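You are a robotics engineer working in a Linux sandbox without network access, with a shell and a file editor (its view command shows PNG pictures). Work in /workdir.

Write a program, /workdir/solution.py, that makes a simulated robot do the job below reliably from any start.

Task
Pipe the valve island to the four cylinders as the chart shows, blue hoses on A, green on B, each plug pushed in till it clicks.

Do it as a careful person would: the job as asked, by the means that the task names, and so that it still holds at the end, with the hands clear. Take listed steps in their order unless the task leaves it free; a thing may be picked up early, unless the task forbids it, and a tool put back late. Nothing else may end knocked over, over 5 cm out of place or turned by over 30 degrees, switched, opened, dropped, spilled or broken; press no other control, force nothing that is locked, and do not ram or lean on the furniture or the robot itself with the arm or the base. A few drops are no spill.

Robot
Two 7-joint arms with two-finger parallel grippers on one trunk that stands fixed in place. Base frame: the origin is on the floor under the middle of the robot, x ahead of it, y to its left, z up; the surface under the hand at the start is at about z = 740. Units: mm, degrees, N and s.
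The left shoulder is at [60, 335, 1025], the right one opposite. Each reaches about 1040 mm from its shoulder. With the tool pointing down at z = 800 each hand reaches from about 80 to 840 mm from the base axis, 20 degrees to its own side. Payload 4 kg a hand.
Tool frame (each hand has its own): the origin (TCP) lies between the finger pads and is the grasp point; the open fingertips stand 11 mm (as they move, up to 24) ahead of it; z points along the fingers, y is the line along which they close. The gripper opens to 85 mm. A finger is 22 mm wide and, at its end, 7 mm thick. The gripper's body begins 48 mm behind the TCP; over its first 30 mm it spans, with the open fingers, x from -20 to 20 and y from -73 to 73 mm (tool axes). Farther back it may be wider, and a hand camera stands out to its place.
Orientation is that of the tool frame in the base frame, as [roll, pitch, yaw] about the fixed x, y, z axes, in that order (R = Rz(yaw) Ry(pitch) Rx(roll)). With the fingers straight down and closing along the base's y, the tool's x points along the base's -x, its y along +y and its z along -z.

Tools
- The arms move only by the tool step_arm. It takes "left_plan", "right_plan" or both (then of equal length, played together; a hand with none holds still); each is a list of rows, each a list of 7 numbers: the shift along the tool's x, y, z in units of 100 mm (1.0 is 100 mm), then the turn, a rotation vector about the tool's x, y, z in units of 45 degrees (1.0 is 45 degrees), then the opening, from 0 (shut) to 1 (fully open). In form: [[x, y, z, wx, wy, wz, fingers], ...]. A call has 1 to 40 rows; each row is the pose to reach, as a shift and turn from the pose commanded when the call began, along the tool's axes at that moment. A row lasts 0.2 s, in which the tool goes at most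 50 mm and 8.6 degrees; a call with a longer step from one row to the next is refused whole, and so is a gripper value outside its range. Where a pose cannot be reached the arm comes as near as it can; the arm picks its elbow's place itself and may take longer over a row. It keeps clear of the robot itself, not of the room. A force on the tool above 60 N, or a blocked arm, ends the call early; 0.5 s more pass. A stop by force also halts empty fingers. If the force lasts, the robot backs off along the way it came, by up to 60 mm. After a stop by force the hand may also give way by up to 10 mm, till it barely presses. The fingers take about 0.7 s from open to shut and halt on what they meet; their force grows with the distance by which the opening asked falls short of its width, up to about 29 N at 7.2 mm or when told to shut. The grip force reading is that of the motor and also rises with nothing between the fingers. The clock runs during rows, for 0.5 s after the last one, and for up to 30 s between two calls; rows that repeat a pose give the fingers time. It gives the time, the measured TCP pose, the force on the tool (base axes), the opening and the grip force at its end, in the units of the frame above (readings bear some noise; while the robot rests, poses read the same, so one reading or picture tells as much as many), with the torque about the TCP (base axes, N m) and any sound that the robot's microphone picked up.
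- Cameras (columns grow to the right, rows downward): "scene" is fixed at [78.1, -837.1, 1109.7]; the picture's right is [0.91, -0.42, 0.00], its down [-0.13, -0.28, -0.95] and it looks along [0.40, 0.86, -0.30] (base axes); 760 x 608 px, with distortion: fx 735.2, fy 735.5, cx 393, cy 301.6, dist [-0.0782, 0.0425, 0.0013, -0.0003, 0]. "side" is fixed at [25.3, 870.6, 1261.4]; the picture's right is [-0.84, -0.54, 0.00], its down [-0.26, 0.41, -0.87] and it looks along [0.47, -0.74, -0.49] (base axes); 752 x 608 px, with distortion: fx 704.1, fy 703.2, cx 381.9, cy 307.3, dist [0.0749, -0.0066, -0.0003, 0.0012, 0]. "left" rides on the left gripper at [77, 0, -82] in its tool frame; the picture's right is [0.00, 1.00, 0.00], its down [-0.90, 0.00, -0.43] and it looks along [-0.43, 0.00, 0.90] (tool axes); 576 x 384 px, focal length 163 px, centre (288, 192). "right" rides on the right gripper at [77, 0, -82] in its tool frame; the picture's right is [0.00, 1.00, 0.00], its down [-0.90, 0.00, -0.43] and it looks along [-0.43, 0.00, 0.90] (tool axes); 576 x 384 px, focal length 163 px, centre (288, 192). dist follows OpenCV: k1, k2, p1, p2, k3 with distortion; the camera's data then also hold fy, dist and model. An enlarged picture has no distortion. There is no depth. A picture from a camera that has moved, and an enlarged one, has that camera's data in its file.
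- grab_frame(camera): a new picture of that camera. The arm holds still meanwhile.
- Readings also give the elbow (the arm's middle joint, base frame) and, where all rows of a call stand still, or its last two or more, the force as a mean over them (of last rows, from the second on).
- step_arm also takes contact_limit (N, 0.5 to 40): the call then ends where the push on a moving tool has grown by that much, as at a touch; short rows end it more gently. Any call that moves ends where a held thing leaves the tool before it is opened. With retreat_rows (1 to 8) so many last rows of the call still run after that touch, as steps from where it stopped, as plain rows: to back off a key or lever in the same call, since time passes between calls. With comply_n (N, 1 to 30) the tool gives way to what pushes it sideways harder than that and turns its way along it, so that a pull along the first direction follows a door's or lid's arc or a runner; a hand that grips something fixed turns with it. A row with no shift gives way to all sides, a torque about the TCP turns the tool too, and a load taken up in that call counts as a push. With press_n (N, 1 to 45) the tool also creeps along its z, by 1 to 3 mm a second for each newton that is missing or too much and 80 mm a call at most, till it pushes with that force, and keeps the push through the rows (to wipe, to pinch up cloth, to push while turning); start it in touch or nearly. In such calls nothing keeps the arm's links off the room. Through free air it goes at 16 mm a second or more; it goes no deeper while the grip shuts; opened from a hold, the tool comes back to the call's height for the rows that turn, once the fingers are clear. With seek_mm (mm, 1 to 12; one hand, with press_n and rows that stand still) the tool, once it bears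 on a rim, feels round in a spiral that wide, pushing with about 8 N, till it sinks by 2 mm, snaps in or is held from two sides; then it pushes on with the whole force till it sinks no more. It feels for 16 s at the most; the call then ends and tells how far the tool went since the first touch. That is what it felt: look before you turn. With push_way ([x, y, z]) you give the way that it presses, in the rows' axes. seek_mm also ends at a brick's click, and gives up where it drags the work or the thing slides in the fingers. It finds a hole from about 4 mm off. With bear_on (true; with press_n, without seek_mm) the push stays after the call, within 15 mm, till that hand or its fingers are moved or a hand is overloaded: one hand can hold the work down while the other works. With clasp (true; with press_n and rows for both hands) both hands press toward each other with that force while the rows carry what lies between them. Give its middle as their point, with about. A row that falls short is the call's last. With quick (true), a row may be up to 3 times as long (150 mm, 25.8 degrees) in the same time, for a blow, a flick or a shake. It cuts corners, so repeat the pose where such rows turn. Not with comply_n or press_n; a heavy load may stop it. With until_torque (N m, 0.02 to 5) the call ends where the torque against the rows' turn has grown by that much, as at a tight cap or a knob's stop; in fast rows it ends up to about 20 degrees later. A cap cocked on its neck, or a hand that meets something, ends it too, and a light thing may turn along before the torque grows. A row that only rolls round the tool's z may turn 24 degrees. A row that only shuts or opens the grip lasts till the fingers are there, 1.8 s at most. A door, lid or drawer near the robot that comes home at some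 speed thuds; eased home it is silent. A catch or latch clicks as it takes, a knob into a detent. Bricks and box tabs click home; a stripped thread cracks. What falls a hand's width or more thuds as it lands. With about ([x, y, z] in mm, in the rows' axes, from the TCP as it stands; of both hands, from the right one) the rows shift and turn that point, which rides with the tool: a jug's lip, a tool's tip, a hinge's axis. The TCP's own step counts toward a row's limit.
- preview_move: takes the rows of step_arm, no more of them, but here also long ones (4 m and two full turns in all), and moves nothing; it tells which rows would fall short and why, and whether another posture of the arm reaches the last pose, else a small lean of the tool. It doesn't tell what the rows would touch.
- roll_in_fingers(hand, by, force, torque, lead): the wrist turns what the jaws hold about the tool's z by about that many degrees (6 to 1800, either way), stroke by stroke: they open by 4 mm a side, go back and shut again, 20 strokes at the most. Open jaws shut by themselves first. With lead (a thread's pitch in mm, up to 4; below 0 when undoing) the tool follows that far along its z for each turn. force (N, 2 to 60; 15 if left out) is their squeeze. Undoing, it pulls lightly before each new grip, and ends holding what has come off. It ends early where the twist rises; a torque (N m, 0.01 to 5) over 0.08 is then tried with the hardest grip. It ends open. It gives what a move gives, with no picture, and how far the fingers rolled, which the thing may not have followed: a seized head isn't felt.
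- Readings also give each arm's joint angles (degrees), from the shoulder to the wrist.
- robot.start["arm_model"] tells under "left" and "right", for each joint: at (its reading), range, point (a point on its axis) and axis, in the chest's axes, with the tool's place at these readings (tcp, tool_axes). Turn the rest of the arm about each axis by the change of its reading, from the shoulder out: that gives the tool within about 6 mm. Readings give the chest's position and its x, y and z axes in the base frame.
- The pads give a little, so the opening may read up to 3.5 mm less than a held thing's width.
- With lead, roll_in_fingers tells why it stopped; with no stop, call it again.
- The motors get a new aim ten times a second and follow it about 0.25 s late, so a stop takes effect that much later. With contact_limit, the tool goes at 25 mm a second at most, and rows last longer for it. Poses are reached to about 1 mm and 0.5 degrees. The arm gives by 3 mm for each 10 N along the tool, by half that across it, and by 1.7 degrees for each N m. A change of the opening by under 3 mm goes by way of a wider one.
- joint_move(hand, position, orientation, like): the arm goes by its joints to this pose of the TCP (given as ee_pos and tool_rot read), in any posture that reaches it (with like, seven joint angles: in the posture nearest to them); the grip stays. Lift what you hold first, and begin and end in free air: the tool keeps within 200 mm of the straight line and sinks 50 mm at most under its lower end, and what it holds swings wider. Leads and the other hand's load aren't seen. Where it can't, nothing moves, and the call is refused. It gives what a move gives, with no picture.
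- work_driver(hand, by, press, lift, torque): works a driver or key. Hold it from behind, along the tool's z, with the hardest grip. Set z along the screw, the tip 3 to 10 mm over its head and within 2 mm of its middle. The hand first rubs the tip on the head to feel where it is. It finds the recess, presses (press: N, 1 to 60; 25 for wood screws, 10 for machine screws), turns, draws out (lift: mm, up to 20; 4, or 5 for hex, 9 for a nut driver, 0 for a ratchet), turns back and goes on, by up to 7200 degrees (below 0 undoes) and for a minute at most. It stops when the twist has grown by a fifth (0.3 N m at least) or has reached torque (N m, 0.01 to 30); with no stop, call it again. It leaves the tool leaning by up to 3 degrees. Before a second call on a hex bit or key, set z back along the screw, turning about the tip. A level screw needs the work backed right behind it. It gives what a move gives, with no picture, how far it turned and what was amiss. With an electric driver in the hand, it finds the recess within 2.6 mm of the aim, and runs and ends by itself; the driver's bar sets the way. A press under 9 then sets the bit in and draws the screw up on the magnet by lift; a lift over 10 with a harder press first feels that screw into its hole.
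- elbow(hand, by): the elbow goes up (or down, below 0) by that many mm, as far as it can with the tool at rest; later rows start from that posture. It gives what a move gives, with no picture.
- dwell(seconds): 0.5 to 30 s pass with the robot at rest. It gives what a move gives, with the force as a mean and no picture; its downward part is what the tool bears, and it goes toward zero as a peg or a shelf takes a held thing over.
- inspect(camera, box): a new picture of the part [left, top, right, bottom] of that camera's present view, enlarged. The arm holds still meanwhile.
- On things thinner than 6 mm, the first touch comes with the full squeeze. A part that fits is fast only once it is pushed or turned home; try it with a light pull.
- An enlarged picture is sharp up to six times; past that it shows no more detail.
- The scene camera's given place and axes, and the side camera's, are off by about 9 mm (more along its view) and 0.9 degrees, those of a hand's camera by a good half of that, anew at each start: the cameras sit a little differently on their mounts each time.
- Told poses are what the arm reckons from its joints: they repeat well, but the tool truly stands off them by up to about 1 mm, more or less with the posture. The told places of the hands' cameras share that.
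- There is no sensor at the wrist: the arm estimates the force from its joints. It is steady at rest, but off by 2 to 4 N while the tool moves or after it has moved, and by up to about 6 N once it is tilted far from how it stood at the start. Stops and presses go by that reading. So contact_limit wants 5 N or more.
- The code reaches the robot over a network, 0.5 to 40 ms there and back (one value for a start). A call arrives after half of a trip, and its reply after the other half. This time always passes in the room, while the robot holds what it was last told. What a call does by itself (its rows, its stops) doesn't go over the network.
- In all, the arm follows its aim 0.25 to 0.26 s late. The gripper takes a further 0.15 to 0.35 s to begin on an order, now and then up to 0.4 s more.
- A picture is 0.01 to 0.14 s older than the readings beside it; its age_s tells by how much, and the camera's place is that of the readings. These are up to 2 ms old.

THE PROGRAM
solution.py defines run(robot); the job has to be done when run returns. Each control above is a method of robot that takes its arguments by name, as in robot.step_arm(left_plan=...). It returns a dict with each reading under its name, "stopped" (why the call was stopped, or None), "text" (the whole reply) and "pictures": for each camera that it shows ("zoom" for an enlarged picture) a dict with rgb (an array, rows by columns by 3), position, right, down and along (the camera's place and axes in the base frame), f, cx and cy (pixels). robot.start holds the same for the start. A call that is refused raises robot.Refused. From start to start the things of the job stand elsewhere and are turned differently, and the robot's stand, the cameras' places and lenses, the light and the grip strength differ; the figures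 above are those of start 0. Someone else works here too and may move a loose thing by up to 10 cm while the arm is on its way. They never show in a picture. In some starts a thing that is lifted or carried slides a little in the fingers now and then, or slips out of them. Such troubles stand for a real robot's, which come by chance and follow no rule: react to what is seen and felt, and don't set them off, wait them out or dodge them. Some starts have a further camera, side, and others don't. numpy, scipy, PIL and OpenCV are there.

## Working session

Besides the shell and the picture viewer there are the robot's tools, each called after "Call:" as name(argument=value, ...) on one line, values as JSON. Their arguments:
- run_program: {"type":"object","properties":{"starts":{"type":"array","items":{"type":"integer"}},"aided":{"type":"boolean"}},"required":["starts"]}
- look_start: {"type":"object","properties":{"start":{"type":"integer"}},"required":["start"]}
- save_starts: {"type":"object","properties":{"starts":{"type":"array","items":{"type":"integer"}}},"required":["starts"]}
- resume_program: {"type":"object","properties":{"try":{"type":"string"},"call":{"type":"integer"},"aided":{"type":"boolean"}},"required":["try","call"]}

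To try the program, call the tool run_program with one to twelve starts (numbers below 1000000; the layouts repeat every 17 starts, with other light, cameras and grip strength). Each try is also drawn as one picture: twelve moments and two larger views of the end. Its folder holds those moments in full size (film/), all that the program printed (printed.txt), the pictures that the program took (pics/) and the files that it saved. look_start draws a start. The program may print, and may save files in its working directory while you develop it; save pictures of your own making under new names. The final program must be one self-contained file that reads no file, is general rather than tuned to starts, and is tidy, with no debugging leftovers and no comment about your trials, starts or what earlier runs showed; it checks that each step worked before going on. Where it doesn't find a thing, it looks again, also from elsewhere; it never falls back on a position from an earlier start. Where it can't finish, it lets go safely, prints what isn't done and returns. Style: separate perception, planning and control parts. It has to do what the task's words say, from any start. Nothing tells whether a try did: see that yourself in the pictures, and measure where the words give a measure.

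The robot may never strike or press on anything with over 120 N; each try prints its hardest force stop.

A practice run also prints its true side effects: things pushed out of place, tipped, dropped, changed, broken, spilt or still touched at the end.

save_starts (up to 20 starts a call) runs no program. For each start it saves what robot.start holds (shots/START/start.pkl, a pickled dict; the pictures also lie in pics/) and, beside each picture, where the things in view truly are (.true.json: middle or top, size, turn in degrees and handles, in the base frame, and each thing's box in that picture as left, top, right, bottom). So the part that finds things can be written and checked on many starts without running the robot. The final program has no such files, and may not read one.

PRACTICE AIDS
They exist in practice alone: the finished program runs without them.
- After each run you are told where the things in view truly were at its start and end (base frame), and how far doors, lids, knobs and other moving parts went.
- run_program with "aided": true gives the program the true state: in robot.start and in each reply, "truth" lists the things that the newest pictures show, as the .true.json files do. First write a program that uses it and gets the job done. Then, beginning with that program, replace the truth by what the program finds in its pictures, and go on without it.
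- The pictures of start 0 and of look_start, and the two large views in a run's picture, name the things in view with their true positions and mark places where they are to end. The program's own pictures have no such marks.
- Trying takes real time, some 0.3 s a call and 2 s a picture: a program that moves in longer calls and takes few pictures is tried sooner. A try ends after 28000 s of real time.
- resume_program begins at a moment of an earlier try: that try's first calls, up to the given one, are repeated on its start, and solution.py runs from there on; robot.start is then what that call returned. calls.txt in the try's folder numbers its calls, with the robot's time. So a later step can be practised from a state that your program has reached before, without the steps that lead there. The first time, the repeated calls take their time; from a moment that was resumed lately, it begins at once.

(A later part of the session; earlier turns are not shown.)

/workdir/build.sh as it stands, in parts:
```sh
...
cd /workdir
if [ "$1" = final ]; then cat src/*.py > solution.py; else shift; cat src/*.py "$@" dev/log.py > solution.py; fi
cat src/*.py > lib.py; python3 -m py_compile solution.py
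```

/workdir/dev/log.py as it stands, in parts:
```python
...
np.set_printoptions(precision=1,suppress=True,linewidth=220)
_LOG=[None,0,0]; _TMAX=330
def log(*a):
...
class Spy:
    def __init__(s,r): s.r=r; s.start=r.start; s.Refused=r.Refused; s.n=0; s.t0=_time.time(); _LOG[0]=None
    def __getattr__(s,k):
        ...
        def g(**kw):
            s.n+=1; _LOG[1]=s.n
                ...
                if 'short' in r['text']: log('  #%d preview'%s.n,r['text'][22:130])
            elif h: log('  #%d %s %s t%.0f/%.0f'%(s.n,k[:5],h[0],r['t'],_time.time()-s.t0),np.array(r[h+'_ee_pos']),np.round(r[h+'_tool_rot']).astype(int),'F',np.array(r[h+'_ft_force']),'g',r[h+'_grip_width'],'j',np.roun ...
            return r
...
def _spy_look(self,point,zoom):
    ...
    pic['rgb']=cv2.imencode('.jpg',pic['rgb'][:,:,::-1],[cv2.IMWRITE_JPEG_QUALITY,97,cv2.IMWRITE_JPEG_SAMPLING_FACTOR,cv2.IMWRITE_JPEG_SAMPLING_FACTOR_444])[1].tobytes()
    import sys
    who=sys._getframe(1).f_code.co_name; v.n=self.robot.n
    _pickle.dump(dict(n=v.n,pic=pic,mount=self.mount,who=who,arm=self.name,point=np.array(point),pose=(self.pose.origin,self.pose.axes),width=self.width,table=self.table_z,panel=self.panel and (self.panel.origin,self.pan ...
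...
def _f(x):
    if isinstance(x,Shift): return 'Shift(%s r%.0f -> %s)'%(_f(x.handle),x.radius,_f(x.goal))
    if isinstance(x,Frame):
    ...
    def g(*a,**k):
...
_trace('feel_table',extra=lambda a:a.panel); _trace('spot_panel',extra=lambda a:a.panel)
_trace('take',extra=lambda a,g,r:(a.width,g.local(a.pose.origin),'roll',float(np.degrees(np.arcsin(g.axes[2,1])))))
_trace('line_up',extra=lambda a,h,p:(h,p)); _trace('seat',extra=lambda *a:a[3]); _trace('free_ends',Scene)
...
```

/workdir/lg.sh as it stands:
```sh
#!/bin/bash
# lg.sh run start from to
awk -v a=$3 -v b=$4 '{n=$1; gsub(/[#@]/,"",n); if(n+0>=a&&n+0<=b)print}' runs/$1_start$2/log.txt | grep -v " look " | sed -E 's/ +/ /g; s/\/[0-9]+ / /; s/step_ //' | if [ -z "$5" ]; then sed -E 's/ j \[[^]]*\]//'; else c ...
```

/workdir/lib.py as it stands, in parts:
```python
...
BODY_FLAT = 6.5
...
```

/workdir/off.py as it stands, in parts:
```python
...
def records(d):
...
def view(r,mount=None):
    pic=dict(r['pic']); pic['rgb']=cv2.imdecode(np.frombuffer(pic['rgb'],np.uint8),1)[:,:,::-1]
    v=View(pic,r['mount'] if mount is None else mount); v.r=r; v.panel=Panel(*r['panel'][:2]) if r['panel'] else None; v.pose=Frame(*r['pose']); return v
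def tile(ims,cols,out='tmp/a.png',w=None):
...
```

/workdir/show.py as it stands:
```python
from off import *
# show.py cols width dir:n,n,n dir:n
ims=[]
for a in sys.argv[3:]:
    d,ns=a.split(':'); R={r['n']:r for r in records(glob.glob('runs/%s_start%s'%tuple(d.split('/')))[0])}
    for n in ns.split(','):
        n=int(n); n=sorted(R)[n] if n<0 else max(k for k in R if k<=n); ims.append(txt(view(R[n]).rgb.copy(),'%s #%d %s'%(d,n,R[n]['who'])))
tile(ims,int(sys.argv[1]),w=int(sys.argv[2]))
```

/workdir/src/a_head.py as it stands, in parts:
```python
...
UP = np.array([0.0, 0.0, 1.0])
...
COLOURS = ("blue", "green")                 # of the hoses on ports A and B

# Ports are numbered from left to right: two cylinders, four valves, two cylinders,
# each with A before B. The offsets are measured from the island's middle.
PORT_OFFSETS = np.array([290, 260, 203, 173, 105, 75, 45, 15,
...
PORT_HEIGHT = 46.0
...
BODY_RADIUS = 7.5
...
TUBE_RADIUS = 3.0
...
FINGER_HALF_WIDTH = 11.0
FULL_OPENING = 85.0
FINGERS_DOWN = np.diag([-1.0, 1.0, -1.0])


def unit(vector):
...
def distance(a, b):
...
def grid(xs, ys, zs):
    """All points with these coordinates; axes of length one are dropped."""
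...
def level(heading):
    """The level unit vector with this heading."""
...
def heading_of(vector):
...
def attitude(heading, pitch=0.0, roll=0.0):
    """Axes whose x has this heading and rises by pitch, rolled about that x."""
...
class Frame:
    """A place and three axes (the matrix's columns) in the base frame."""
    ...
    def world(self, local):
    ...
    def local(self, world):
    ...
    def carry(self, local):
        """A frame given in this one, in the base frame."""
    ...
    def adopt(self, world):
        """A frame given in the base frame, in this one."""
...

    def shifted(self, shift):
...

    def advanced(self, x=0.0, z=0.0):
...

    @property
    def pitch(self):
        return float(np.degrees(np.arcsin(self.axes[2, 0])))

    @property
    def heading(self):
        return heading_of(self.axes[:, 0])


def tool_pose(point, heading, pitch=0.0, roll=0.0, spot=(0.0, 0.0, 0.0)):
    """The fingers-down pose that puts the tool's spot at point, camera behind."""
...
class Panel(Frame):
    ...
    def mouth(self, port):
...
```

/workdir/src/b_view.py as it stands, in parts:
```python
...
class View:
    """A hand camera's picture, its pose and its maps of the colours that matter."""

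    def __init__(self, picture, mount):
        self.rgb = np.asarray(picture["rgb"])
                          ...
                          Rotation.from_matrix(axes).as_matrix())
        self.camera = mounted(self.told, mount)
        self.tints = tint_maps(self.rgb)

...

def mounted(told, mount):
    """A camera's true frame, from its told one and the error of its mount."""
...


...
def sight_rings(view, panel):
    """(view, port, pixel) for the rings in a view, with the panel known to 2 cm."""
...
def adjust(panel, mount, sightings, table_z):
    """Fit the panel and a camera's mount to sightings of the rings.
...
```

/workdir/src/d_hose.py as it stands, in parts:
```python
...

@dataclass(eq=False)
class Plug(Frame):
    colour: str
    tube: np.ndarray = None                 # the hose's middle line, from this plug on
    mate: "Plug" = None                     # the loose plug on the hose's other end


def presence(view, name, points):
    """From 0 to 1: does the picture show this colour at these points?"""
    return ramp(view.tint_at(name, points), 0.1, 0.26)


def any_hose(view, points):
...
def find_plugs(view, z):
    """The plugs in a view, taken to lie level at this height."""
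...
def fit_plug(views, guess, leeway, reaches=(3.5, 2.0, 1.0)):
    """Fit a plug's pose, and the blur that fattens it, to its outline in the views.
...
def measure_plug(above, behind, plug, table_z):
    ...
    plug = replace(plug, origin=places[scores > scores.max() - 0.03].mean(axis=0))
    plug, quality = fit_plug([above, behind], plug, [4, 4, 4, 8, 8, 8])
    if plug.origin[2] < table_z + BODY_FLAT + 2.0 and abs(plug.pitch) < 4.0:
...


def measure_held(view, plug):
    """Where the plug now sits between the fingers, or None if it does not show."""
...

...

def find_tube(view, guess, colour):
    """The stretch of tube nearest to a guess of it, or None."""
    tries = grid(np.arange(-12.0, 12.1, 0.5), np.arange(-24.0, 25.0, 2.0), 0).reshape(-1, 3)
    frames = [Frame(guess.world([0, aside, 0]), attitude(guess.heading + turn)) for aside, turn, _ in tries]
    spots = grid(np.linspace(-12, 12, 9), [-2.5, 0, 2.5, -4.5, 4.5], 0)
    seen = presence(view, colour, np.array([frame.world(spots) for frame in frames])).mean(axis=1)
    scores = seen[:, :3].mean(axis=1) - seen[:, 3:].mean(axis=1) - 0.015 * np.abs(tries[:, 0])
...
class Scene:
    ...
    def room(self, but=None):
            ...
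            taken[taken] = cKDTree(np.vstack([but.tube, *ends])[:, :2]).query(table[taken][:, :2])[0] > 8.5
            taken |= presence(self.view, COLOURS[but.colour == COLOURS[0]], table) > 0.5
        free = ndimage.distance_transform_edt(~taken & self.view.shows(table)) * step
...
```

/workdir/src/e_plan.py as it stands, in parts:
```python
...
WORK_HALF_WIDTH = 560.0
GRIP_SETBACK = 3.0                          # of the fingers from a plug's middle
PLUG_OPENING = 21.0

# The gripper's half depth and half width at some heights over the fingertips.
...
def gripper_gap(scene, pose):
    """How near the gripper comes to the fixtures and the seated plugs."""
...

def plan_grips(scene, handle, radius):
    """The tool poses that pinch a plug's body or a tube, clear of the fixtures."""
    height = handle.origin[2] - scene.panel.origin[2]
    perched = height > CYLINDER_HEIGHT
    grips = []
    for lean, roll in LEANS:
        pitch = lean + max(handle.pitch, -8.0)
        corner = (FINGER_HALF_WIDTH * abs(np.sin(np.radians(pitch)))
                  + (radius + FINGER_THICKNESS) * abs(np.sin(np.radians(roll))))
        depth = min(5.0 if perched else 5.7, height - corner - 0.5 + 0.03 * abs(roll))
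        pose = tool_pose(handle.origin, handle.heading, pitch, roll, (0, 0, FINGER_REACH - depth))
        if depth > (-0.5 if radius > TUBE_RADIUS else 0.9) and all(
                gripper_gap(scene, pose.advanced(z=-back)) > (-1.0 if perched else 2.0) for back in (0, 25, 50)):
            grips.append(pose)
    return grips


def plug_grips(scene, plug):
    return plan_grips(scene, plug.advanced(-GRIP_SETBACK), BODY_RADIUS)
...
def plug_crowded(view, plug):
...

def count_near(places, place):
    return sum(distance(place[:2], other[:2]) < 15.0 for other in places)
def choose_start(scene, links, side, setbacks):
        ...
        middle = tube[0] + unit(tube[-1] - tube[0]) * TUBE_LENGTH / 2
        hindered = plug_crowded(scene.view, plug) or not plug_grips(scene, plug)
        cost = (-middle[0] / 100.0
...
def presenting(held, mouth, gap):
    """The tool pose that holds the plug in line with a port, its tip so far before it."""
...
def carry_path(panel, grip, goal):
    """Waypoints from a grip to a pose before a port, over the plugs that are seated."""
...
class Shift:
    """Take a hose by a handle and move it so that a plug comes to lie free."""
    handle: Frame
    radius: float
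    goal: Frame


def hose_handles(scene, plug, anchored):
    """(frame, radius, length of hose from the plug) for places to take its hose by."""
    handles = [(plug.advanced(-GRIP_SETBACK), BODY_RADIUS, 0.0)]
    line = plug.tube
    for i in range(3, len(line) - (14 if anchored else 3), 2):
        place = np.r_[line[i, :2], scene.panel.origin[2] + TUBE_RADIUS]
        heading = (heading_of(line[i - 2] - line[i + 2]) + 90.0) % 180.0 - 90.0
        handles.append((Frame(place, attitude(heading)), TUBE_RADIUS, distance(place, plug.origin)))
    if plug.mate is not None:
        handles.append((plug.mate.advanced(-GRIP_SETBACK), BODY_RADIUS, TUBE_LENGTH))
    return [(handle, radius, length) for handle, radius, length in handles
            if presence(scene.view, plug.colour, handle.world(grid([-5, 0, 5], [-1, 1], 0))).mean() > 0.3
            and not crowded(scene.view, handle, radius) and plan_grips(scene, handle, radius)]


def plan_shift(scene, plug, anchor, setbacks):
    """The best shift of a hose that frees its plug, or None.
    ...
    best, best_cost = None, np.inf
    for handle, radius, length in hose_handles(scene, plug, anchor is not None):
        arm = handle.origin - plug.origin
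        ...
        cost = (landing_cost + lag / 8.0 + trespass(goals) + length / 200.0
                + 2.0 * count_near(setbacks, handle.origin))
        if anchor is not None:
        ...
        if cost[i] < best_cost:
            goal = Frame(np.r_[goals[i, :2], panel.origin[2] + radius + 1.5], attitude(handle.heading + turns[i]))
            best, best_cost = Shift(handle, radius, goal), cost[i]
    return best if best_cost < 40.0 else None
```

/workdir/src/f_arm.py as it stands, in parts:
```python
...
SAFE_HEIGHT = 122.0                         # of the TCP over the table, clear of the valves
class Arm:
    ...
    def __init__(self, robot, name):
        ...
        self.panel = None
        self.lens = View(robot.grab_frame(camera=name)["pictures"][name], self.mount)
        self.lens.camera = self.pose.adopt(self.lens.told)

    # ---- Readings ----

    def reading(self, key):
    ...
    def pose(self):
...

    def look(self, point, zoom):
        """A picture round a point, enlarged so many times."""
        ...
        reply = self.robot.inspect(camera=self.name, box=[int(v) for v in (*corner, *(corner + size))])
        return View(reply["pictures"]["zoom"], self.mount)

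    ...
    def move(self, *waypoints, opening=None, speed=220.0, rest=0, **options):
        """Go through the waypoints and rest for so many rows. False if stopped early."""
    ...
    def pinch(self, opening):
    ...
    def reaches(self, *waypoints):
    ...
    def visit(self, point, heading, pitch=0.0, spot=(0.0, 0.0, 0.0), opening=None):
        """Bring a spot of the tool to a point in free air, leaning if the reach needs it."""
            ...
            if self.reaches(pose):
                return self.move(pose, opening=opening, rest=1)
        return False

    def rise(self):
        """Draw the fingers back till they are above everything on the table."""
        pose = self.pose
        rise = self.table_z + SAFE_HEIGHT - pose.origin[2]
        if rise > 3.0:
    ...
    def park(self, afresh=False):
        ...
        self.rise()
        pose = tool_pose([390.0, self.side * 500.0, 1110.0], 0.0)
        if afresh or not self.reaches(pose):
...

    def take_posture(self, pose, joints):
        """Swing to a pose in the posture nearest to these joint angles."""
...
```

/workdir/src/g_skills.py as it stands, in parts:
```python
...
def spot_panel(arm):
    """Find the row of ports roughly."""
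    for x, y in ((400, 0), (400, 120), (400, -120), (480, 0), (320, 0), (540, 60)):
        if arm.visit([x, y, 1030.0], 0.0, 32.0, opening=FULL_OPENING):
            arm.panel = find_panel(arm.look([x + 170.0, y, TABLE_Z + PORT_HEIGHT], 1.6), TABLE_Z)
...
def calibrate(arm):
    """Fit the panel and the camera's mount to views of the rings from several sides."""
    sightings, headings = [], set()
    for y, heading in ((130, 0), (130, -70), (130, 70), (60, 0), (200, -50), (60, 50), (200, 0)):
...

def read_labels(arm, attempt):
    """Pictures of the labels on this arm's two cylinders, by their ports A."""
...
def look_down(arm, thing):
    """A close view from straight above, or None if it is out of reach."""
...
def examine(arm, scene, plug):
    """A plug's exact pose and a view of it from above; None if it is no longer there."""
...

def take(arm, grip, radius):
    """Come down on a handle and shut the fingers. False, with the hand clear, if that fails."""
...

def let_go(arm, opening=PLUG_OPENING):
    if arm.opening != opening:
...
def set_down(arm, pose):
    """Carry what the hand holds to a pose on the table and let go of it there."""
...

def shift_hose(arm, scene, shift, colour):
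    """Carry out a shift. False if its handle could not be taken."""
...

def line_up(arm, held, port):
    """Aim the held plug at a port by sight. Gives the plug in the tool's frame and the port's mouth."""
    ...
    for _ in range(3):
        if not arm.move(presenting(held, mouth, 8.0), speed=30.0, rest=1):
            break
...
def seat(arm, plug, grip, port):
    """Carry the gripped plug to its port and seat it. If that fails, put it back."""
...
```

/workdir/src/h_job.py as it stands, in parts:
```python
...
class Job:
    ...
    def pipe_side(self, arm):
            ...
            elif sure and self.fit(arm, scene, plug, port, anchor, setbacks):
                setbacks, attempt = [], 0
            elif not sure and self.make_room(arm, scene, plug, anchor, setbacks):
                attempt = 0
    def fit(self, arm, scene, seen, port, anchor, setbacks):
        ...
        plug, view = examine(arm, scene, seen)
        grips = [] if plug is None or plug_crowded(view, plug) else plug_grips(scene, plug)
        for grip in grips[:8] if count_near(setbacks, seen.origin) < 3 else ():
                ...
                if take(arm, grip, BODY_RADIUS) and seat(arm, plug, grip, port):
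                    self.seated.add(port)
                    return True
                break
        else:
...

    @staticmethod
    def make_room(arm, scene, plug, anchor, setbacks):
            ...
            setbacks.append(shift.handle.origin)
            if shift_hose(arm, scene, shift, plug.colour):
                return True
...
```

```bash
cd /workdir && cat > t5.py <<'E'
from off import *
def fix(r):
    r['pic']['position']=Frame(*r['pose']).world([77,0,-81.7]); return r
for d in ('runs/009_start1','runs/009_start7'):
  for arm in ('right','left'):
    V=[view(fix(r)) for r in records(d) if r['arm']==arm and r['who'] in('calibrate','read_labels')]
    for W in (V[:3],V):
        S=sum((sight_rings(v,v.panel) for v in W),[]); P,m,e=adjust(V[0].panel,np.zeros(6),S,V[0].panel.origin[2]); print(arm,len(S),P.origin,round(P.heading,2),m,round(e,2))
  R=[fix(r) for r in records(d)]; o=[]
  for r0,r1 in list(zip(R,R[1:])):
    if r1['who']!='examine' or len(o)>6: continue
    F=[]
    for r in (r0,r1):
        a=view(r,m); p=min(find_plugs(a,P.origin[2]+6.5),key=lambda p:distance(p.origin,a.r['point'])); F.append(fit_plug([a],p,[4,4,.01,.1,.1,8])[0])
    o.append(F[0].local(F[1].origin)[:2])
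  print(*o)
E
python3 t5.py
python3 - <<'E'
def sub(p,*pairs):
    s=open(p).read()
    for a,b in zip(pairs[::2],pairs[1::2]):
        assert a in s,(p,a); s=s.replace(a,b)
    open(p,'w').write(s)
def between(p,a,b,new):
    s=open(p).read(); i=s.index(a); j=s.index(b,i) if b else len(s); open(p,'w').write(s[:i]+new+s[j:])
import inspect
open('ed.py','w').write('''def sub(p,*pairs):
    s=open(p).read()
    for a,b in zip(pairs[::2],pairs[1::2]):
        assert a in s,(p,a); s=s.replace(a,b)
    open(p,'w').write(s)
def between(p,a,b,new):
    s=open(p).read(); i=s.index(a); j=s.index(b,i) if b else len(s); open(p,'w').write(s[:i]+new+s[j:])
''')
between('src/b_view.py','    def __init__(self, picture, mount):','        self.camera = mounted','''    def __init__(self, picture, told, mount):
        self.rgb = np.asarray(picture["rgb"])
        self.focal = float(picture["f"])
        self.centre = np.array([picture["cx"], picture["cy"]], float) - 0.5
        self.told = told
''')
sub('src/b_view.py','def mounted(','''def camera_frame(picture):
    axes = np.column_stack([picture[key] for key in ("right", "down", "along")])
    return Frame(np.array(picture["position"], float), Rotation.from_matrix(axes).as_matrix())


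def mounted(''')
between('src/f_arm.py','        self.lens = View(','    # ---- Readings','''        picture = robot.grab_frame(camera=name)["pictures"][name]
        self.lens = View(picture, self.pose.adopt(camera_frame(picture)), self.mount)   # in the tool's frame

''')
sub('src/f_arm.py','View(reply["pictures"]["zoom"], self.mount)','View(reply["pictures"]["zoom"], self.pose.carry(self.lens.told), self.mount)',
'''    def look(self''','''    @property
    def in_posture(self):
        turn, bend, twist = self.reading("joint angles")[:3]
        return bend > 12.0 and abs(turn) < 100.0 and -130.0 < twist < -30.0

    def look(self''',
'''    def rise(self):''','''    def rise(self, height=SAFE_HEIGHT):''','self.table_z + SAFE_HEIGHT - pose','self.table_z + height - pose')
between('src/f_arm.py','        pose = tool_pose([390.0','    def take_posture','''        pose = tool_pose([470.0, self.side * 500.0, 1090.0], 0.0)
        if afresh or not self.in_posture or not self.reaches(pose):
            if self.pose.origin[2] < self.table_z + 240.0 and self.reaches(self.pose.shifted(120.0 * UP)):
                self.move(self.pose.shifted(120.0 * UP))
            self.take_posture(pose, self.POSTURE)
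        elif distance(self.pose.origin, pose.origin) > 20.0:
            self.move(pose)

''')
sub('src/f_arm.py','def rise(self, height=SAFE_HEIGHT):','def rise(self):','self.table_z + height - pose','self.table_z + SAFE_HEIGHT - pose')
sub('dev/log.py',"    import sys\n","    import sys; pic['position']=v.told.origin; pic['right'],pic['down'],pic['along']=v.told.axes.T\n","extra=lambda a,g,r:(a.width,g.local(a.pose.origin),'roll',float(np.degrees(np.arcsin(g.axes[2,1]))))","extra=lambda a,h,g,e:(a.width,g.local(a.pose.origin),'in %s'%e,'roll %.0f pitch %.0f'%(np.degrees(np.arcsin(g.axes[2,1])),-g.pitch))","'Shift(%s r%.0f -> %s)'%(_f(x.handle),x.radius,","'Shift(%s r%.0f -> %s)'%(_f(x.handle),x.handle.radius,","(r['stopped'] or '')[:110]","(r['stopped'] or '').replace('the force on the tool changed by as much as was asked','CONTACT').split('; the commanded')[0][:140]")
sub('off.py',"v=View(pic,r['mount']","v=View(pic,camera_frame(pic),r['mount']")
sub('src/d_hose.py','''@dataclass(eq=False)
class Plug(Frame):''','''@dataclass(eq=False)
class Handle(Frame):
    """A place to pinch a hose: a plug's body or a stretch of tube, with x along it."""
    colour: str
    radius: float


@dataclass(eq=False)
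class Plug(Frame):''','''other end

''','''other end

    @property
    def handle(self):
        return Handle(self.world([-GRIP_SETBACK, 0, 0]), self.axes, self.colour, BODY_RADIUS)

''','def find_tube(view, guess, colour):','def find_tube(view, guess):',
'''    frames = [Frame(guess.world([0, aside, 0]), attitude(guess.heading + turn)) for aside, turn, _ in tries]''',
'''    frames = [replace(guess, origin=guess.world([0, aside, 0]), axes=attitude(guess.heading + turn))
              for aside, turn, _ in tries]''','presence(view, colour, np.array([frame','presence(view, guess.colour, np.array([frame')
sub('src/a_head.py','FULL_OPENING = 85.0','FULL_OPENING = 85.0\nPLUG_OPENING = 21.0\nTUBE_OPENING = 15.0\nGRIP_SETBACK = 3.0                          # of the fingers from a plug\'s middle')
sub('src/e_plan.py','''GRIP_SETBACK = 3.0                          # of the fingers from a plug's middle
PLUG_OPENING = 21.0
''','','def plan_grips(scene, handle, radius):','def plan_grips(scene, handle):','"""The tool poses that pinch a plug\'s body or a tube, clear of the fixtures."""','"""The tool poses that pinch a handle clear of the fixtures, the most upright first."""',
'+ (radius + FINGER','+ (handle.radius + FINGER','if radius > TUBE_RADIUS','if handle.radius > TUBE_RADIUS',"    grips = []\n","",'''            grips.append(pose)
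    return grips
''','''            yield pose
''')
between('src/e_plan.py','def plug_grips(','def count_near','''def way_in(scene, view, handle):
    """How far along a handle the fingers can come down without meeting another hose, or None.

    From there they slide to the handle and sweep aside whatever lies by it.
    """
    grip = next(plan_grips(scene, handle), None)
    if grip is None:
        return None
    blur = 2.0 + 1.2 * view.camera.local(handle.origin)[2] / view.focal
    along, across = np.arange(-55.0, 56.0), np.arange(-handle.radius - 11.0, handle.radius + 11.1)
    patch = Frame(handle.origin, attitude(handle.heading)).world(grid(along, across, 0))
    foreign = np.where(np.abs(across) > handle.radius + blur, any_hose(view, patch),
                       presence(view, OTHER_COLOUR[handle.colour], patch))
    for offset in (0, 6, -6, 12, -12, 18, -18, 24, -24, 30, -30, 36, -36, 42):
        if (np.sum(foreign[np.abs(along - offset) <= FINGER_HALF_WIDTH + 1.0] > 0.6) <= 6
                and (offset == 0 or gripper_gap(scene, grip.shifted(offset * level(handle.heading))) > 1.0)):
            return offset
    return None


''')
sub('src/a_head.py','\n# Ports are numbered','OTHER_COLOUR = dict(zip(COLOURS, COLOURS[::-1]))\n\n# Ports are numbered')
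sub('src/d_hose.py','COLOURS[but.colour == COLOURS[0]]','OTHER_COLOUR[but.colour]')
sub('src/e_plan.py','plug_crowded(scene.view, plug) or not plug_grips(scene, plug)','way_in(scene, scene.view, plug.handle) is None','''    handle: Frame
    radius: float
''','''    handle: Handle
''','for handle, radius, length in hose_handles(scene, plug, anchor is not None):','for handle, length in hose_handles(scene, plug, anchor is not None):','+ 2.0 * count_near(setbacks, handle.origin))','+ 2.0 * count_near(setbacks, handle.origin) + 3.0 * (way_in(scene, scene.view, handle) is None))','panel.origin[2] + radius + 1.5], attitude','panel.origin[2] + handle.radius + 1.5],\n                         attitude','Shift(handle, radius, goal)','Shift(handle, goal)')
between('src/e_plan.py','def hose_handles(','def plan_shift','''def hose_handles(scene, plug, anchored):
    """The handles on a plug's hose, each with its distance from the plug."""
    handles = [plug.handle] + ([plug.mate.handle] if plug.mate else [])
    line = plug.tube
    for i in range(3, len(line) - (14 if anchored else 3), 2):
        heading = (heading_of(line[i - 2] - line[i + 2]) + 90.0) % 180.0 - 90.0
        handles.append(Handle(np.r_[line[i, :2], scene.panel.origin[2] + TUBE_RADIUS], attitude(heading),
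                              plug.colour, TUBE_RADIUS))
    return [(handle, distance(handle.origin, plug.origin)) for handle in handles
            if presence(scene.view, plug.colour, handle.world(grid([-5, 0, 5], [-1, 1], 0))).mean() > 0.2
            and any(plan_grips(scene, handle))]


''')
between('src/g_skills.py','def take(','def let_go','''def take(arm, handle, grip, offset):
    """Come down so far along a handle, slide to it and shut the fingers.

    Gives False, with the hand clear, if that fails.
    """
    opening = PLUG_OPENING if handle.radius > TUBE_RADIUS else TUBE_OPENING
    entry = grip.shifted(offset * level(handle.heading))
    if (arm.move(entry.advanced(z=-100.0), entry.advanced(z=-52.0), opening=opening, speed=150.0)
            and arm.move(entry.advanced(z=-17.0), speed=25.0, contact_limit=12.0)):
        arm.move(entry, speed=25.0, contact_limit=10.0)
        if offset and entry.local(arm.pose.origin)[2] > -5.0:
            arm.move(grip, speed=25.0, contact_limit=12.0)
        if distance(arm.pose.origin, grip.origin) < 5.0:
            arm.pinch(0.0)
            if 1.72 * handle.radius - 2.5 < arm.width < 2.0 * handle.radius + 1.5:
                return True
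    let_go(arm, opening)
    return False


''')
between('src/g_skills.py','def shift_hose(','def line_up','''def shift_hose(arm, scene, shift):
    """Carry out a shift. False if its handle could not be taken."""
    handle = shift.handle
    if handle.radius > TUBE_RADIUS:
        plug, view = examine(arm, scene, Plug(handle.origin, handle.axes, handle.colour).advanced(GRIP_SETBACK))
        handle = plug and plug.handle
    else:
        view = look_down(arm, handle)
        handle = view and find_tube(view, handle)
    if handle is None:
        return False
    for grip in itertools.islice(plan_grips(scene, handle), 8):
        goal = shift.goal.carry(Frame(handle.origin, attitude(handle.heading, handle.pitch)).adopt(grip))
        if arm.reaches(grip, *carry_path(arm.panel, grip, goal)):
            if not take(arm, handle, grip, way_in(scene, view, handle) or 0):
                return False
            set_down(arm, goal)
            return True
    return False


''')
between('src/g_skills.py','    sightings, headings = [], set()','def read_labels','''    sightings, angles = [], set()
    for y, heading in ((30, 0), (110, 70), (170, -70), (235, 0), (130, 0), (200, -50), (60, 50)):
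        panel = arm.panel
        if arm.visit(panel.world([-95, arm.side * y, 100]), panel.heading + arm.side * heading, opening=FULL_OPENING):
            seen = sight_rings(arm.look(panel.world([0, arm.side * y, PORT_HEIGHT]), 2.0), panel)
            if len(seen) >= 2:
                sightings += seen
                angles.add((np.sign(heading), y))
        if len(angles) >= 4 and len(dict(angles)) == 3:
            panel, mount, miss = adjust(panel, arm.mount, sightings, arm.table_z)
            if miss < 1.5:
                arm.panel, arm.mount = panel, mount
                return True
    return False


''')
sub('src/g_skills.py','''    for x, y in ((400, 0), (400, 120), (400, -120), (480, 0), (320, 0), (540, 60)):
''','''    arm.visit([500.0, arm.side * 100.0, 1080.0], 0.0)
    for x, y in ((400, 0), (400, 120), (400, -120), (480, 0), (320, 0), (540, 60)):
''')
between('src/h_job.py','        grips = [] if plug is None','    @staticmethod','''        failures = count_near(setbacks, seen.origin)
        setbacks.append(seen.origin)
        offset = plug and way_in(scene, view, plug.handle)
        if plug is not None and (failures % 2 if offset is None else failures != 2):
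            for grip in itertools.islice(plan_grips(scene, plug.handle), 12):
                goal = presenting(grip.adopt(plug), arm.panel.mouth(port), 0.0)
                if arm.reaches(grip, *carry_path(arm.panel, grip, goal)):
                    return take(arm, plug.handle, grip, offset or 0) and seat(arm, plug, grip, port)
        if failures or (plug is not None and anchor is not None):
            self.make_room(arm, scene, seen, anchor, setbacks)
        return False

''')
sub('src/h_job.py','''                setbacks, attempt = [], 0
''','''                self.seated.add(port)
                setbacks, attempt = [], 0
''','shift_hose(arm, scene, shift, plug.colour)','shift_hose(arm, scene, shift)')
sub('dev/log.py','_TMAX=330','_TMAX=1100')
E
./build.sh dev && python3 -c "import solution"
```

```text
right 15 [585.5  40.4 740. ] 0.1 [-0.2  0.1  0.   4.4  3.2 -1.1] 0.13
right 19 [585.5  40.4 740. ] 0.05 [-0.2  0.1  0.   4.4  3.2 -1. ] 0.14
left 13 [587.1  41.8 740.6] 0.73 [ 0.   0.4  0.2 -2.6  3.4 -7.1] 0.21
left 17 [586.1  41.1 740.6] 0.28 [ 0.   0.3  0.6 -2.3  3.5 -7.2] 0.2
[-0.7  0.1] [-0.   0.9] [-0.2  0.4] [0.1 0.2] [0.2 0.4] [0.4 0.3] [ 0.3 -0.5]
right 17 [684.4  39.8 740.1] 0.06 [ 0.2 -0.5 -0.1 -2.9 -3.4 13.8] 0.21
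right 21 [684.5  39.7 740. ] -0.0 [ 0.2 -0.5 -0.1 -2.8 -3.5 13.9] 0.21
left 13 [686.   41.1 740. ] 0.38 [-0.4 -0.   0.  -1.1  2.2 -8.4] 0.11
left 17 [685.5  40.7 740. ] 0.17 [-0.4 -0.1  0.2 -0.9  2.2 -8.4] 0.1
[-0.1  0.2] [-0.4 -0. ] [-0.   0.1] [0.1 0.2] [-0.1  0.1] [-0.1  0.3] [0.1 0.4]
```

```bash
cd /workdir && python3 - <<'E'
from ed import *
sub('src/f_arm.py','return self.move(pose, opening=opening, rest=1)','return self.move(pose, opening=opening, rest=3)')
sub('src/g_skills.py','speed=30.0, rest=1','speed=30.0, rest=2')
between('src/d_hose.py','    plug, quality = fit_plug([above, behind]','def measure_held','''    plug, _ = fit_plug([above, behind], plug, [4, 4, 4, 8, 8, 8])
    if min(fit_plug([view], plug, [1, 1, 0.1, 4, 2, 1], (1.5,))[1] for view in (above, behind)) < 0.4:
        return None
    if plug.origin[2] < table_z + BODY_FLAT + 2.5 and abs(plug.pitch) < 4.0:
        flat = replace(plug, origin=np.r_[plug.origin[:2], table_z + BODY_FLAT], axes=attitude(plug.heading))
        plug, _ = fit_plug([above], flat, [3, 3, 0.01, 0.1, 0.1, 5], (1.5, 1.0))
    return plug


''')
E
cat > sum.py <<'E'
import sys,glob,re
for d in sorted(glob.glob('runs/%s_*'%sys.argv[1]),key=lambda d:int(d.split('start')[1])):
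    L=open(d+'/log.txt').read().splitlines(); o=[]; t=0
    for l in L:
        m=re.search(r' t(\d+)/',l)
        if m: t=m.group(1)
        w=l.split()
        if not w: continue
        if l.startswith('@'):
            n=w[0]
            if w[1]=='seat': o.append(w[3] if w[2]=='True' else 'FAIL%s%s'%(w[3],n))
            elif w[1]=='RESULT': o.append(' '.join(w[2:]))
            elif w[1]=='shift_hose': o.append('shift'+w[2][0]+n)
            elif w[1]=='take' and w[2]=='True':
                m=re.search(r'in (\S+),roll (\S+) pitch ([-\d]+)',l); s=''.join(k+v for k,v in zip('irp',m.groups()) if abs(int(v))>5)
                if s: o.append('['+s+']')
            elif w[2] in('False','None','()') and w[1]!='feel_table' or w[2].startswith('(None'): o.append('no-'+w[1]+n)
        elif l.startswith('  #'):
            if 'joint' in w[1] and int(w[0][1:])>6: o.append('J'+w[0])
            elif 'stopped' in l and 'CONTACT' not in l or 'REFUSED' in l: o.append('STOP'+w[0])
            elif re.search(r'\] (?!snap|stopped)[a-z]+ ',l.split(' j ')[-1]) and ' j ' in l: o.append('SOUND'+w[0])
        elif 'Error' in l: o.append(l[:80])
    print(d[5:],'t'+str(t),' '.join(o[:70]))
E
./build.sh dev
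```

```text
(no output)
```

Call:
run_program(starts=[1,2,6,9,10,16], aided=true)

```text
start 1: the program ran to its end; ended at 660 s after 522 calls; force stops 0; side effects: none; picture: runs/010_start1/film.png
truly, at the start (base frame, mm): blue air hose middle [406.0, 288.0, 743.0]; blue hose plug middle [381.0, 473.0, 747.0], turned 4.0 degrees; blue hose plug middle [408.0, 101.0, 747.0], turned 4.0 degrees; green air hose middle [466.0, 250.0, 743.0]; green hose plug middle [454.0, 437.0, 747.0], turned 0.0 degrees; green hose plug middle [452.0, 64.0, 747.0], turned 0.0 degrees; blue air hose middle [497.0, 312.0, 743.0]; blue hose plug middle [484.0, 499.0, 747.0], turned 0.0 degrees; blue hose plug middle [486.0, 126.0, 747.0], turned 0.0 degrees; green air hose middle [565.0, 266.0, 743.0]; green hose plug middle [584.0, 452.0, 747.0], turned -10.0 degrees; green hose plug middle [522.0, 84.0, 747.0], turned -9.0 degrees; blue air hose middle [543.0, -263.0, 743.0]; blue hose plug middle [561.0, -78.0, 747.0], turned -11.0 degrees; blue hose plug middle [497.0, -443.0, 747.0], turned -12.0 degrees; green air hose middle [579.0, -129.0, 743.0]
truly, at the end (base frame, mm): blue air hose middle [477.0, 195.0, 772.0]; blue hose plug middle [576.0, 243.0, 786.0], turned -90.0 degrees; blue hose plug middle [576.0, 145.0, 786.0], turned 90.0 degrees; green air hose middle [477.0, 167.0, 771.0]; green hose plug middle [576.0, 213.0, 786.0], turned -90.0 degrees; green hose plug middle [576.0, 115.0, 786.0], turned 90.0 degrees; blue air hose middle [500.0, 207.0, 773.0]; blue hose plug middle [576.0, 330.0, 786.0], turned -90.0 degrees; blue hose plug middle [576.0, 85.0, 786.0], turned 90.0 degrees; green air hose middle [500.0, 177.0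, 771.0]; green hose plug middle [576.0, 300.0, 786.0], turned -89.0 degrees; green hose plug middle [576.0, 55.0, 786.0], turned 90.0 degrees; blue air hose middle [501.0, -97.0, 770.0]; blue hose plug middle [576.0, 25.0, 786.0], turned -90.0 degrees; blue hose plug middle [576.0, -220.0, 786.0], turned 89.0 degrees; green air hose middle [478.0, -111.0, 767.0]
open []

start 2: the program ran to its end; ended at 811 s after 611 calls; force stops 0; side effects: none; picture: runs/010_start2/film.png
truly, at the start (base frame, mm): blue air hose middle [450.0, 245.0, 743.0]; blue hose plug middle [420.0, 429.0, 747.0], turned 6.0 degrees; blue hose plug middle [456.0, 58.0, 747.0], turned 6.0 degrees; green air hose middle [408.0, 125.0, 743.0]; green hose plug middle [396.0, 311.0, 747.0], turned 0.0 degrees; green hose plug middle [395.0, -62.0, 747.0], turned 0.0 degrees; blue air hose middle [616.0, 267.0, 743.0]; blue hose plug middle [596.0, 453.0, 747.0], turned 0.0 degrees; blue hose plug middle [626.0, 79.0, 747.0], turned 7.0 degrees; green air hose middle [603.0, 229.0, 745.0]; green hose plug middle [669.0, 405.0, 747.0], turned -34.0 degrees; green hose plug middle [571.0, 45.0, 747.0], turned 6.0 degrees; blue air hose middle [426.0, -137.0, 745.0]; blue hose plug middle [385.0, 46.0, 747.0], turned 11.0 degrees; blue hose plug middle [448.0, -323.0, 747.0], turned 12.0 degrees; green air hose middle [495.0, -259.0, 743.0]
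truly, at the end (base frame, mm): blue air hose middle [527.0, 146.0, 770.0]; blue hose plug middle [626.0, 193.0, 786.0], turned -91.0 degrees; blue hose plug middle [625.0, 95.0, 786.0], turned 89.0 degrees; green air hose middle [527.0, 116.0, 771.0]; green hose plug middle [626.0, 163.0, 786.0], turned -90.0 degrees; green hose plug middle [626.0, 65.0, 786.0], turned 90.0 degrees; blue air hose middle [551.0, 157.0, 771.0]; blue hose plug middle [626.0, 280.0, 786.0], turned -90.0 degrees; blue hose plug middle [626.0, 35.0, 786.0], turned 91.0 degrees; green air hose middle [549.0, 127.0, 773.0]; green hose plug middle [626.0, 250.0, 786.0], turned -90.0 degrees; green hose plug middle [626.0, 5.0, 786.0], turned 90.0 degrees; blue air hose middle [529.0, -135.0, 767.0]; blue hose plug middle [626.0, -85.0, 786.0], turned -90.0 degrees; blue hose plug middle [626.0, -183.0, 786.0], turned 88.0 degrees; green air hose middle [528.0, -163.0, 766.0]
open []

start 6: the program ran to its end; ended at 808 s after 658 calls; force stops 0; side effects: none; picture: runs/010_start6/film.png
truly, at the start (base frame, mm): blue air hose middle [284.0, 124.0, 743.0]; blue hose plug middle [270.0, 311.0, 747.0], turned 1.0 degrees; blue hose plug middle [274.0, -62.0, 747.0], turned 1.0 degrees; green air hose middle [342.0, 132.0, 743.0]; green hose plug middle [312.0, 316.0, 747.0], turned 6.0 degrees; green hose plug middle [348.0, -55.0, 747.0], turned 6.0 degrees; blue air hose middle [396.0, 123.0, 743.0]; blue hose plug middle [384.0, 310.0, 747.0], turned 0.0 degrees; blue hose plug middle [384.0, -63.0, 747.0], turned 0.0 degrees; green air hose middle [461.0, 115.0, 743.0]; green hose plug middle [443.0, 301.0, 747.0], turned 2.0 degrees; green hose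 plug middle [454.0, -72.0, 747.0], turned 2.0 degrees; blue air hose middle [309.0, -368.0, 745.0]; blue hose plug middle [361.0, -190.0, 747.0], turned -34.0 degrees; blue hose plug middle [283.0, -555.0, 747.0], turned -1.0 degrees; green air hose middle [305.0, -309.0, 745.0]
truly, at the end (base frame, mm): blue air hose middle [377.0, 45.0, 772.0]; blue hose plug middle [476.0, 93.0, 786.0], turned -90.0 degrees; blue hose plug middle [476.0, -5.0, 786.0], turned 90.0 degrees; green air hose middle [377.0, 15.0, 771.0]; green hose plug middle [476.0, 63.0, 786.0], turned -89.0 degrees; green hose plug middle [476.0, -35.0, 786.0], turned 90.0 degrees; blue air hose middle [400.0, 57.0, 774.0]; blue hose plug middle [476.0, 180.0, 786.0], turned -90.0 degrees; blue hose plug middle [476.0, -65.0, 786.0], turned 90.0 degrees; green air hose middle [400.0, 29.0, 771.0]; green hose plug middle [476.0, 150.0, 786.0], turned -90.0 degrees; green hose plug middle [476.0, -94.0, 786.0], turned 88.0 degrees; blue air hose middle [295.0, -116.0, 757.0]; blue hose plug middle [158.0, -118.0, 655.0], turned 91.0 degrees; blue hose plug middle [476.0, -125.0, 786.0], turned 90.0 degrees; green air hose middle [295.0, -309.0, 752.0]
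open [(10, 12)]

start 9: the program ran to its end; ended at 650 s after 490 calls; force stops 0; side effects: none; picture: runs/010_start9/film.png
truly, at the start (base frame, mm): blue air hose middle [444.0, 383.0, 743.0]; blue hose plug middle [451.0, 568.0, 747.0], turned 1.0 degrees; blue hose plug middle [411.0, 200.0, 747.0], turned -1.0 degrees; green air hose middle [466.0, 312.0, 745.0]; green hose plug middle [412.0, 485.0, 747.0], turned 22.0 degrees; green hose plug middle [443.0, 134.0, 747.0], turned -14.0 degrees; blue air hose middle [574.0, 372.0, 747.0]; blue hose plug middle [566.0, 560.0, 747.0], turned -1.0 degrees; blue hose plug middle [568.0, 183.0, 747.0], turned 7.0 degrees; green air hose middle [553.0, 312.0, 743.0]; green hose plug middle [536.0, 499.0, 747.0], turned -5.0 degrees; green hose plug middle [565.0, 125.0, 747.0], turned 8.0 degrees; blue air hose middle [458.0, -202.0, 743.0]; blue hose plug middle [427.0, -18.0, 747.0], turned 6.0 degrees; blue hose plug middle [466.0, -389.0, 747.0], turned 6.0 degrees; green air hose middle [389.0, -127.0, 743.0]
truly, at the end (base frame, mm): blue air hose middle [476.0, 245.0, 775.0]; blue hose plug middle [576.0, 293.0, 786.0], turned -90.0 degrees; blue hose plug middle [576.0, 195.0, 786.0], turned 90.0 degrees; green air hose middle [477.0, 220.0, 773.0]; green hose plug middle [576.0, 263.0, 786.0], turned -91.0 degrees; green hose plug middle [576.0, 165.0, 786.0], turned 90.0 degrees; blue air hose middle [504.0, 255.0, 768.0]; blue hose plug middle [575.0, 380.0, 786.0], turned -87.0 degrees; blue hose plug middle [576.0, 135.0, 786.0], turned -90.0 degrees; green air hose middle [500.0, 229.0, 771.0]; green hose plug middle [576.0, 350.0, 786.0], turned -89.0 degrees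; green hose plug middle [576.0, 106.0, 786.0], turned 88.0 degrees; blue air hose middle [478.0, -34.0, 770.0]; blue hose plug middle [576.0, 15.0, 786.0], turned -92.0 degrees; blue hose plug middle [576.0, -83.0, 786.0], turned 90.0 degrees; green air hose middle [477.0, -64.0, 771.0]
open []

start 10: the program ran to its end; ended at 604 s after 457 calls; force stops 0; side effects: none; picture: runs/010_start10/film.png
truly, at the start (base frame, mm): blue air hose middle [493.0, 184.0, 745.0]; blue hose plug middle [559.0, 359.0, 747.0], turned -34.0 degrees; blue hose plug middle [440.0, 3.0, 747.0], turned -10.0 degrees; green air hose middle [497.0, 249.0, 743.0]; green hose plug middle [449.0, 428.0, 747.0], turned 7.0 degrees; green hose plug middle [523.0, 64.0, 747.0], turned 10.0 degrees; blue air hose middle [575.0, 293.0, 743.0]; blue hose plug middle [557.0, 479.0, 747.0], turned 2.0 degrees; blue hose plug middle [568.0, 106.0, 747.0], turned 2.0 degrees; green air hose middle [673.0, 315.0, 743.0]; green hose plug middle [656.0, 501.0, 747.0], turned 2.0 degrees; green hose plug middle [666.0, 128.0, 747.0], turned 2.0 degrees; blue air hose middle [501.0, -124.0, 744.0]; blue hose plug middle [479.0, 61.0, 747.0], turned 3.0 degrees; blue hose plug middle [500.0, -311.0, 747.0], turned 3.0 degrees; green air hose middle [515.0, -198.0, 743.0]
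truly, at the end (base frame, mm): blue air hose middle [577.0, 195.0, 770.0]; blue hose plug middle [676.0, 243.0, 786.0], turned -90.0 degrees; blue hose plug middle [676.0, 145.0, 786.0], turned 90.0 degrees; green air hose middle [577.0, 168.0, 771.0]; green hose plug middle [676.0, 213.0, 786.0], turned -91.0 degrees; green hose plug middle [676.0, 115.0, 786.0], turned 90.0 degrees; blue air hose middle [599.0, 207.0, 773.0]; blue hose plug middle [676.0, 330.0, 786.0], turned -90.0 degrees; blue hose plug middle [676.0, 85.0, 786.0], turned 90.0 degrees; green air hose middle [600.0, 178.0, 770.0]; green hose plug middle [675.0, 300.0, 786.0], turned -90.0 degrees; green hose plug middle [676.0, 56.0, 786.0], turned 88.0 degrees; blue air hose middle [580.0, -95.0, 770.0]; blue hose plug middle [676.0, -35.0, 786.0], turned -89.0 degrees; blue hose plug middle [676.0, -133.0, 786.0], turned 88.0 degrees; green air hose middle [578.0, -106.0, 767.0]
open []

start 16: the program ran to its end; ended at 723 s after 551 calls; force stops 0; side effects: none; picture: runs/010_start16/film.png
truly, at the start (base frame, mm): blue air hose middle [374.0, 238.0, 743.0]; blue hose plug middle [387.0, 424.0, 747.0], turned -8.0 degrees; blue hose plug middle [338.0, 54.0, 747.0], turned -8.0 degrees; green air hose middle [572.0, 360.0, 747.0]; green hose plug middle [562.0, 546.0, 747.0], turned 5.0 degrees; green hose plug middle [540.0, 177.0, 748.0], turned -2.0 degrees; blue air hose middle [512.0, 327.0, 743.0]; blue hose plug middle [512.0, 514.0, 747.0], turned -4.0 degrees; blue hose plug middle [488.0, 142.0, 747.0], turned -4.0 degrees; green air hose middle [567.0, 259.0, 743.0]; green hose plug middle [543.0, 443.0, 747.0], turned -3.0 degrees; green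 hose plug middle [565.0, 73.0, 747.0], turned -1.0 degrees; blue air hose middle [383.0, -197.0, 743.0]; blue hose plug middle [345.0, -14.0, 747.0], turned 8.0 degrees; blue hose plug middle [398.0, -384.0, 747.0], turned 8.0 degrees; green air hose middle [427.0, -173.0, 743.0]
truly, at the end (base frame, mm): blue air hose middle [477.0, 196.0, 774.0]; blue hose plug middle [576.0, 243.0, 786.0], turned -90.0 degrees; blue hose plug middle [576.0, 145.0, 786.0], turned 90.0 degrees; green air hose middle [495.0, 150.0, 774.0]; green hose plug middle [576.0, 213.0, 786.0], turned 90.0 degrees; green hose plug middle [575.0, 115.0, 785.0], turned -85.0 degrees; blue air hose middle [499.0, 200.0, 776.0]; blue hose plug middle [576.0, 330.0, 786.0], turned -89.0 degrees; blue hose plug middle [576.0, 85.0, 786.0], turned 90.0 degrees; green air hose middle [517.0, 179.0, 773.0]; green hose plug middle [576.0, 300.0, 786.0], turned -90.0 degrees; green hose plug middle [575.0, 55.0, 785.0], turned 90.0 degrees; blue air hose middle [477.0, -85.0, 772.0]; blue hose plug middle [576.0, -35.0, 786.0], turned -91.0 degrees; blue hose plug middle [576.0, -133.0, 786.0], turned 90.0 degrees; green air hose middle [477.0, -114.0, 770.0]
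open []
```

```bash
cd /workdir; python3 sum.py 010
```

```text
010_start1 t660 7 [i18] 1 5 3 0 6 no-examine@221 4 2 [r-25] 8 shiftT@316 SOUND#318 14 [i24p-8] 9 15 13 no-free_ends@416 no-free_ends@419 shiftT@443 11 [i30] 10 12 BAD [('g',)]
010_start2 t811 7 [i18r-20] no-line_up@104 FAIL1@108 no-take@122 [i-6] shiftT@144 1 0 no-examine@198 no-examine@204 shiftT@216 [p-7] 6 4 2 [i12] 5 3 [r-15] 9 [i24] no-line_up@381 FAIL15@385 [i12] 15 8 [i36] no-line_up@452 FAIL14@456 [i18] no-line_up@474 FAIL14@478 [i12] 14 11 13 [p-6] 12 no-free_ends@578 no-free_ends@581 10 BAD [('g',)]
010_start6 t808 [r20] 7 [i18] no-line_up@104 FAIL1@108 [i12] no-line_up@126 FAIL1@130 [i12] 1 [i12] 6 0 5 3 4 2 14 8 [r-20] 9 15 13 no-free_ends@441 no-free_ends@444 no-free_ends@447 no-free_ends@450 no-free_ends@453 no-free_ends@456 no-take@469 shiftF@469 shiftT@483 no-free_ends@486 no-free_ends@489 no-free_ends@492 no-free_ends@495 no-free_ends@498 no-free_ends@501 SOUND#510 shiftT@513 11 no-choose_start@540 no-choose_start@543 no-choose_start@546 no-choose_start@549 no-choose_start@552 no-choose_start@555 no-choose_start@558 no-choose_start@561 no-choose_start@564 no-choose_start@567 no-choose_start@570 12 no-free_ends@597 no-free_ends@600 no-free_ends@603 no-free_ends@606 no-free_ends@609 no-free_ends@612 no-take@620 shiftF@620 STOP#629 STOP#631 shiftT@631 no-free_ends@634 no-free_ends@637 no-free_ends@640 no-free_ends@643 no-free_ends@646 no-free_ends@649
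010_start9 t650 [r25] 7 1 0 SOUND#166 shiftT@166 [p-8] 6 5 3 [i18] 4 2 [r-15] 9 15 8 [i-24] 14 10 12 11 13 BAD [('g',)]
010_start10 t604 [r30] 7 [i6] 1 [i30] 6 [i18] 0 5 3 4 2 [r-15] 9 15 8 14 11 13 10 12 BAD [('g',)]
010_start16 t723 [r25] 7 [i42] shiftT@111 shiftT@132 [i-24] 1 [i36] 5 STOP#184 J#187 [i30] 3 [i6] STOP#228 FAIL6@230 0 6 4 2 8 [i30] no-line_up@370 FAIL14@374 [i12] 14 9 15 11 13 10 12 BAD [('g',)]
```

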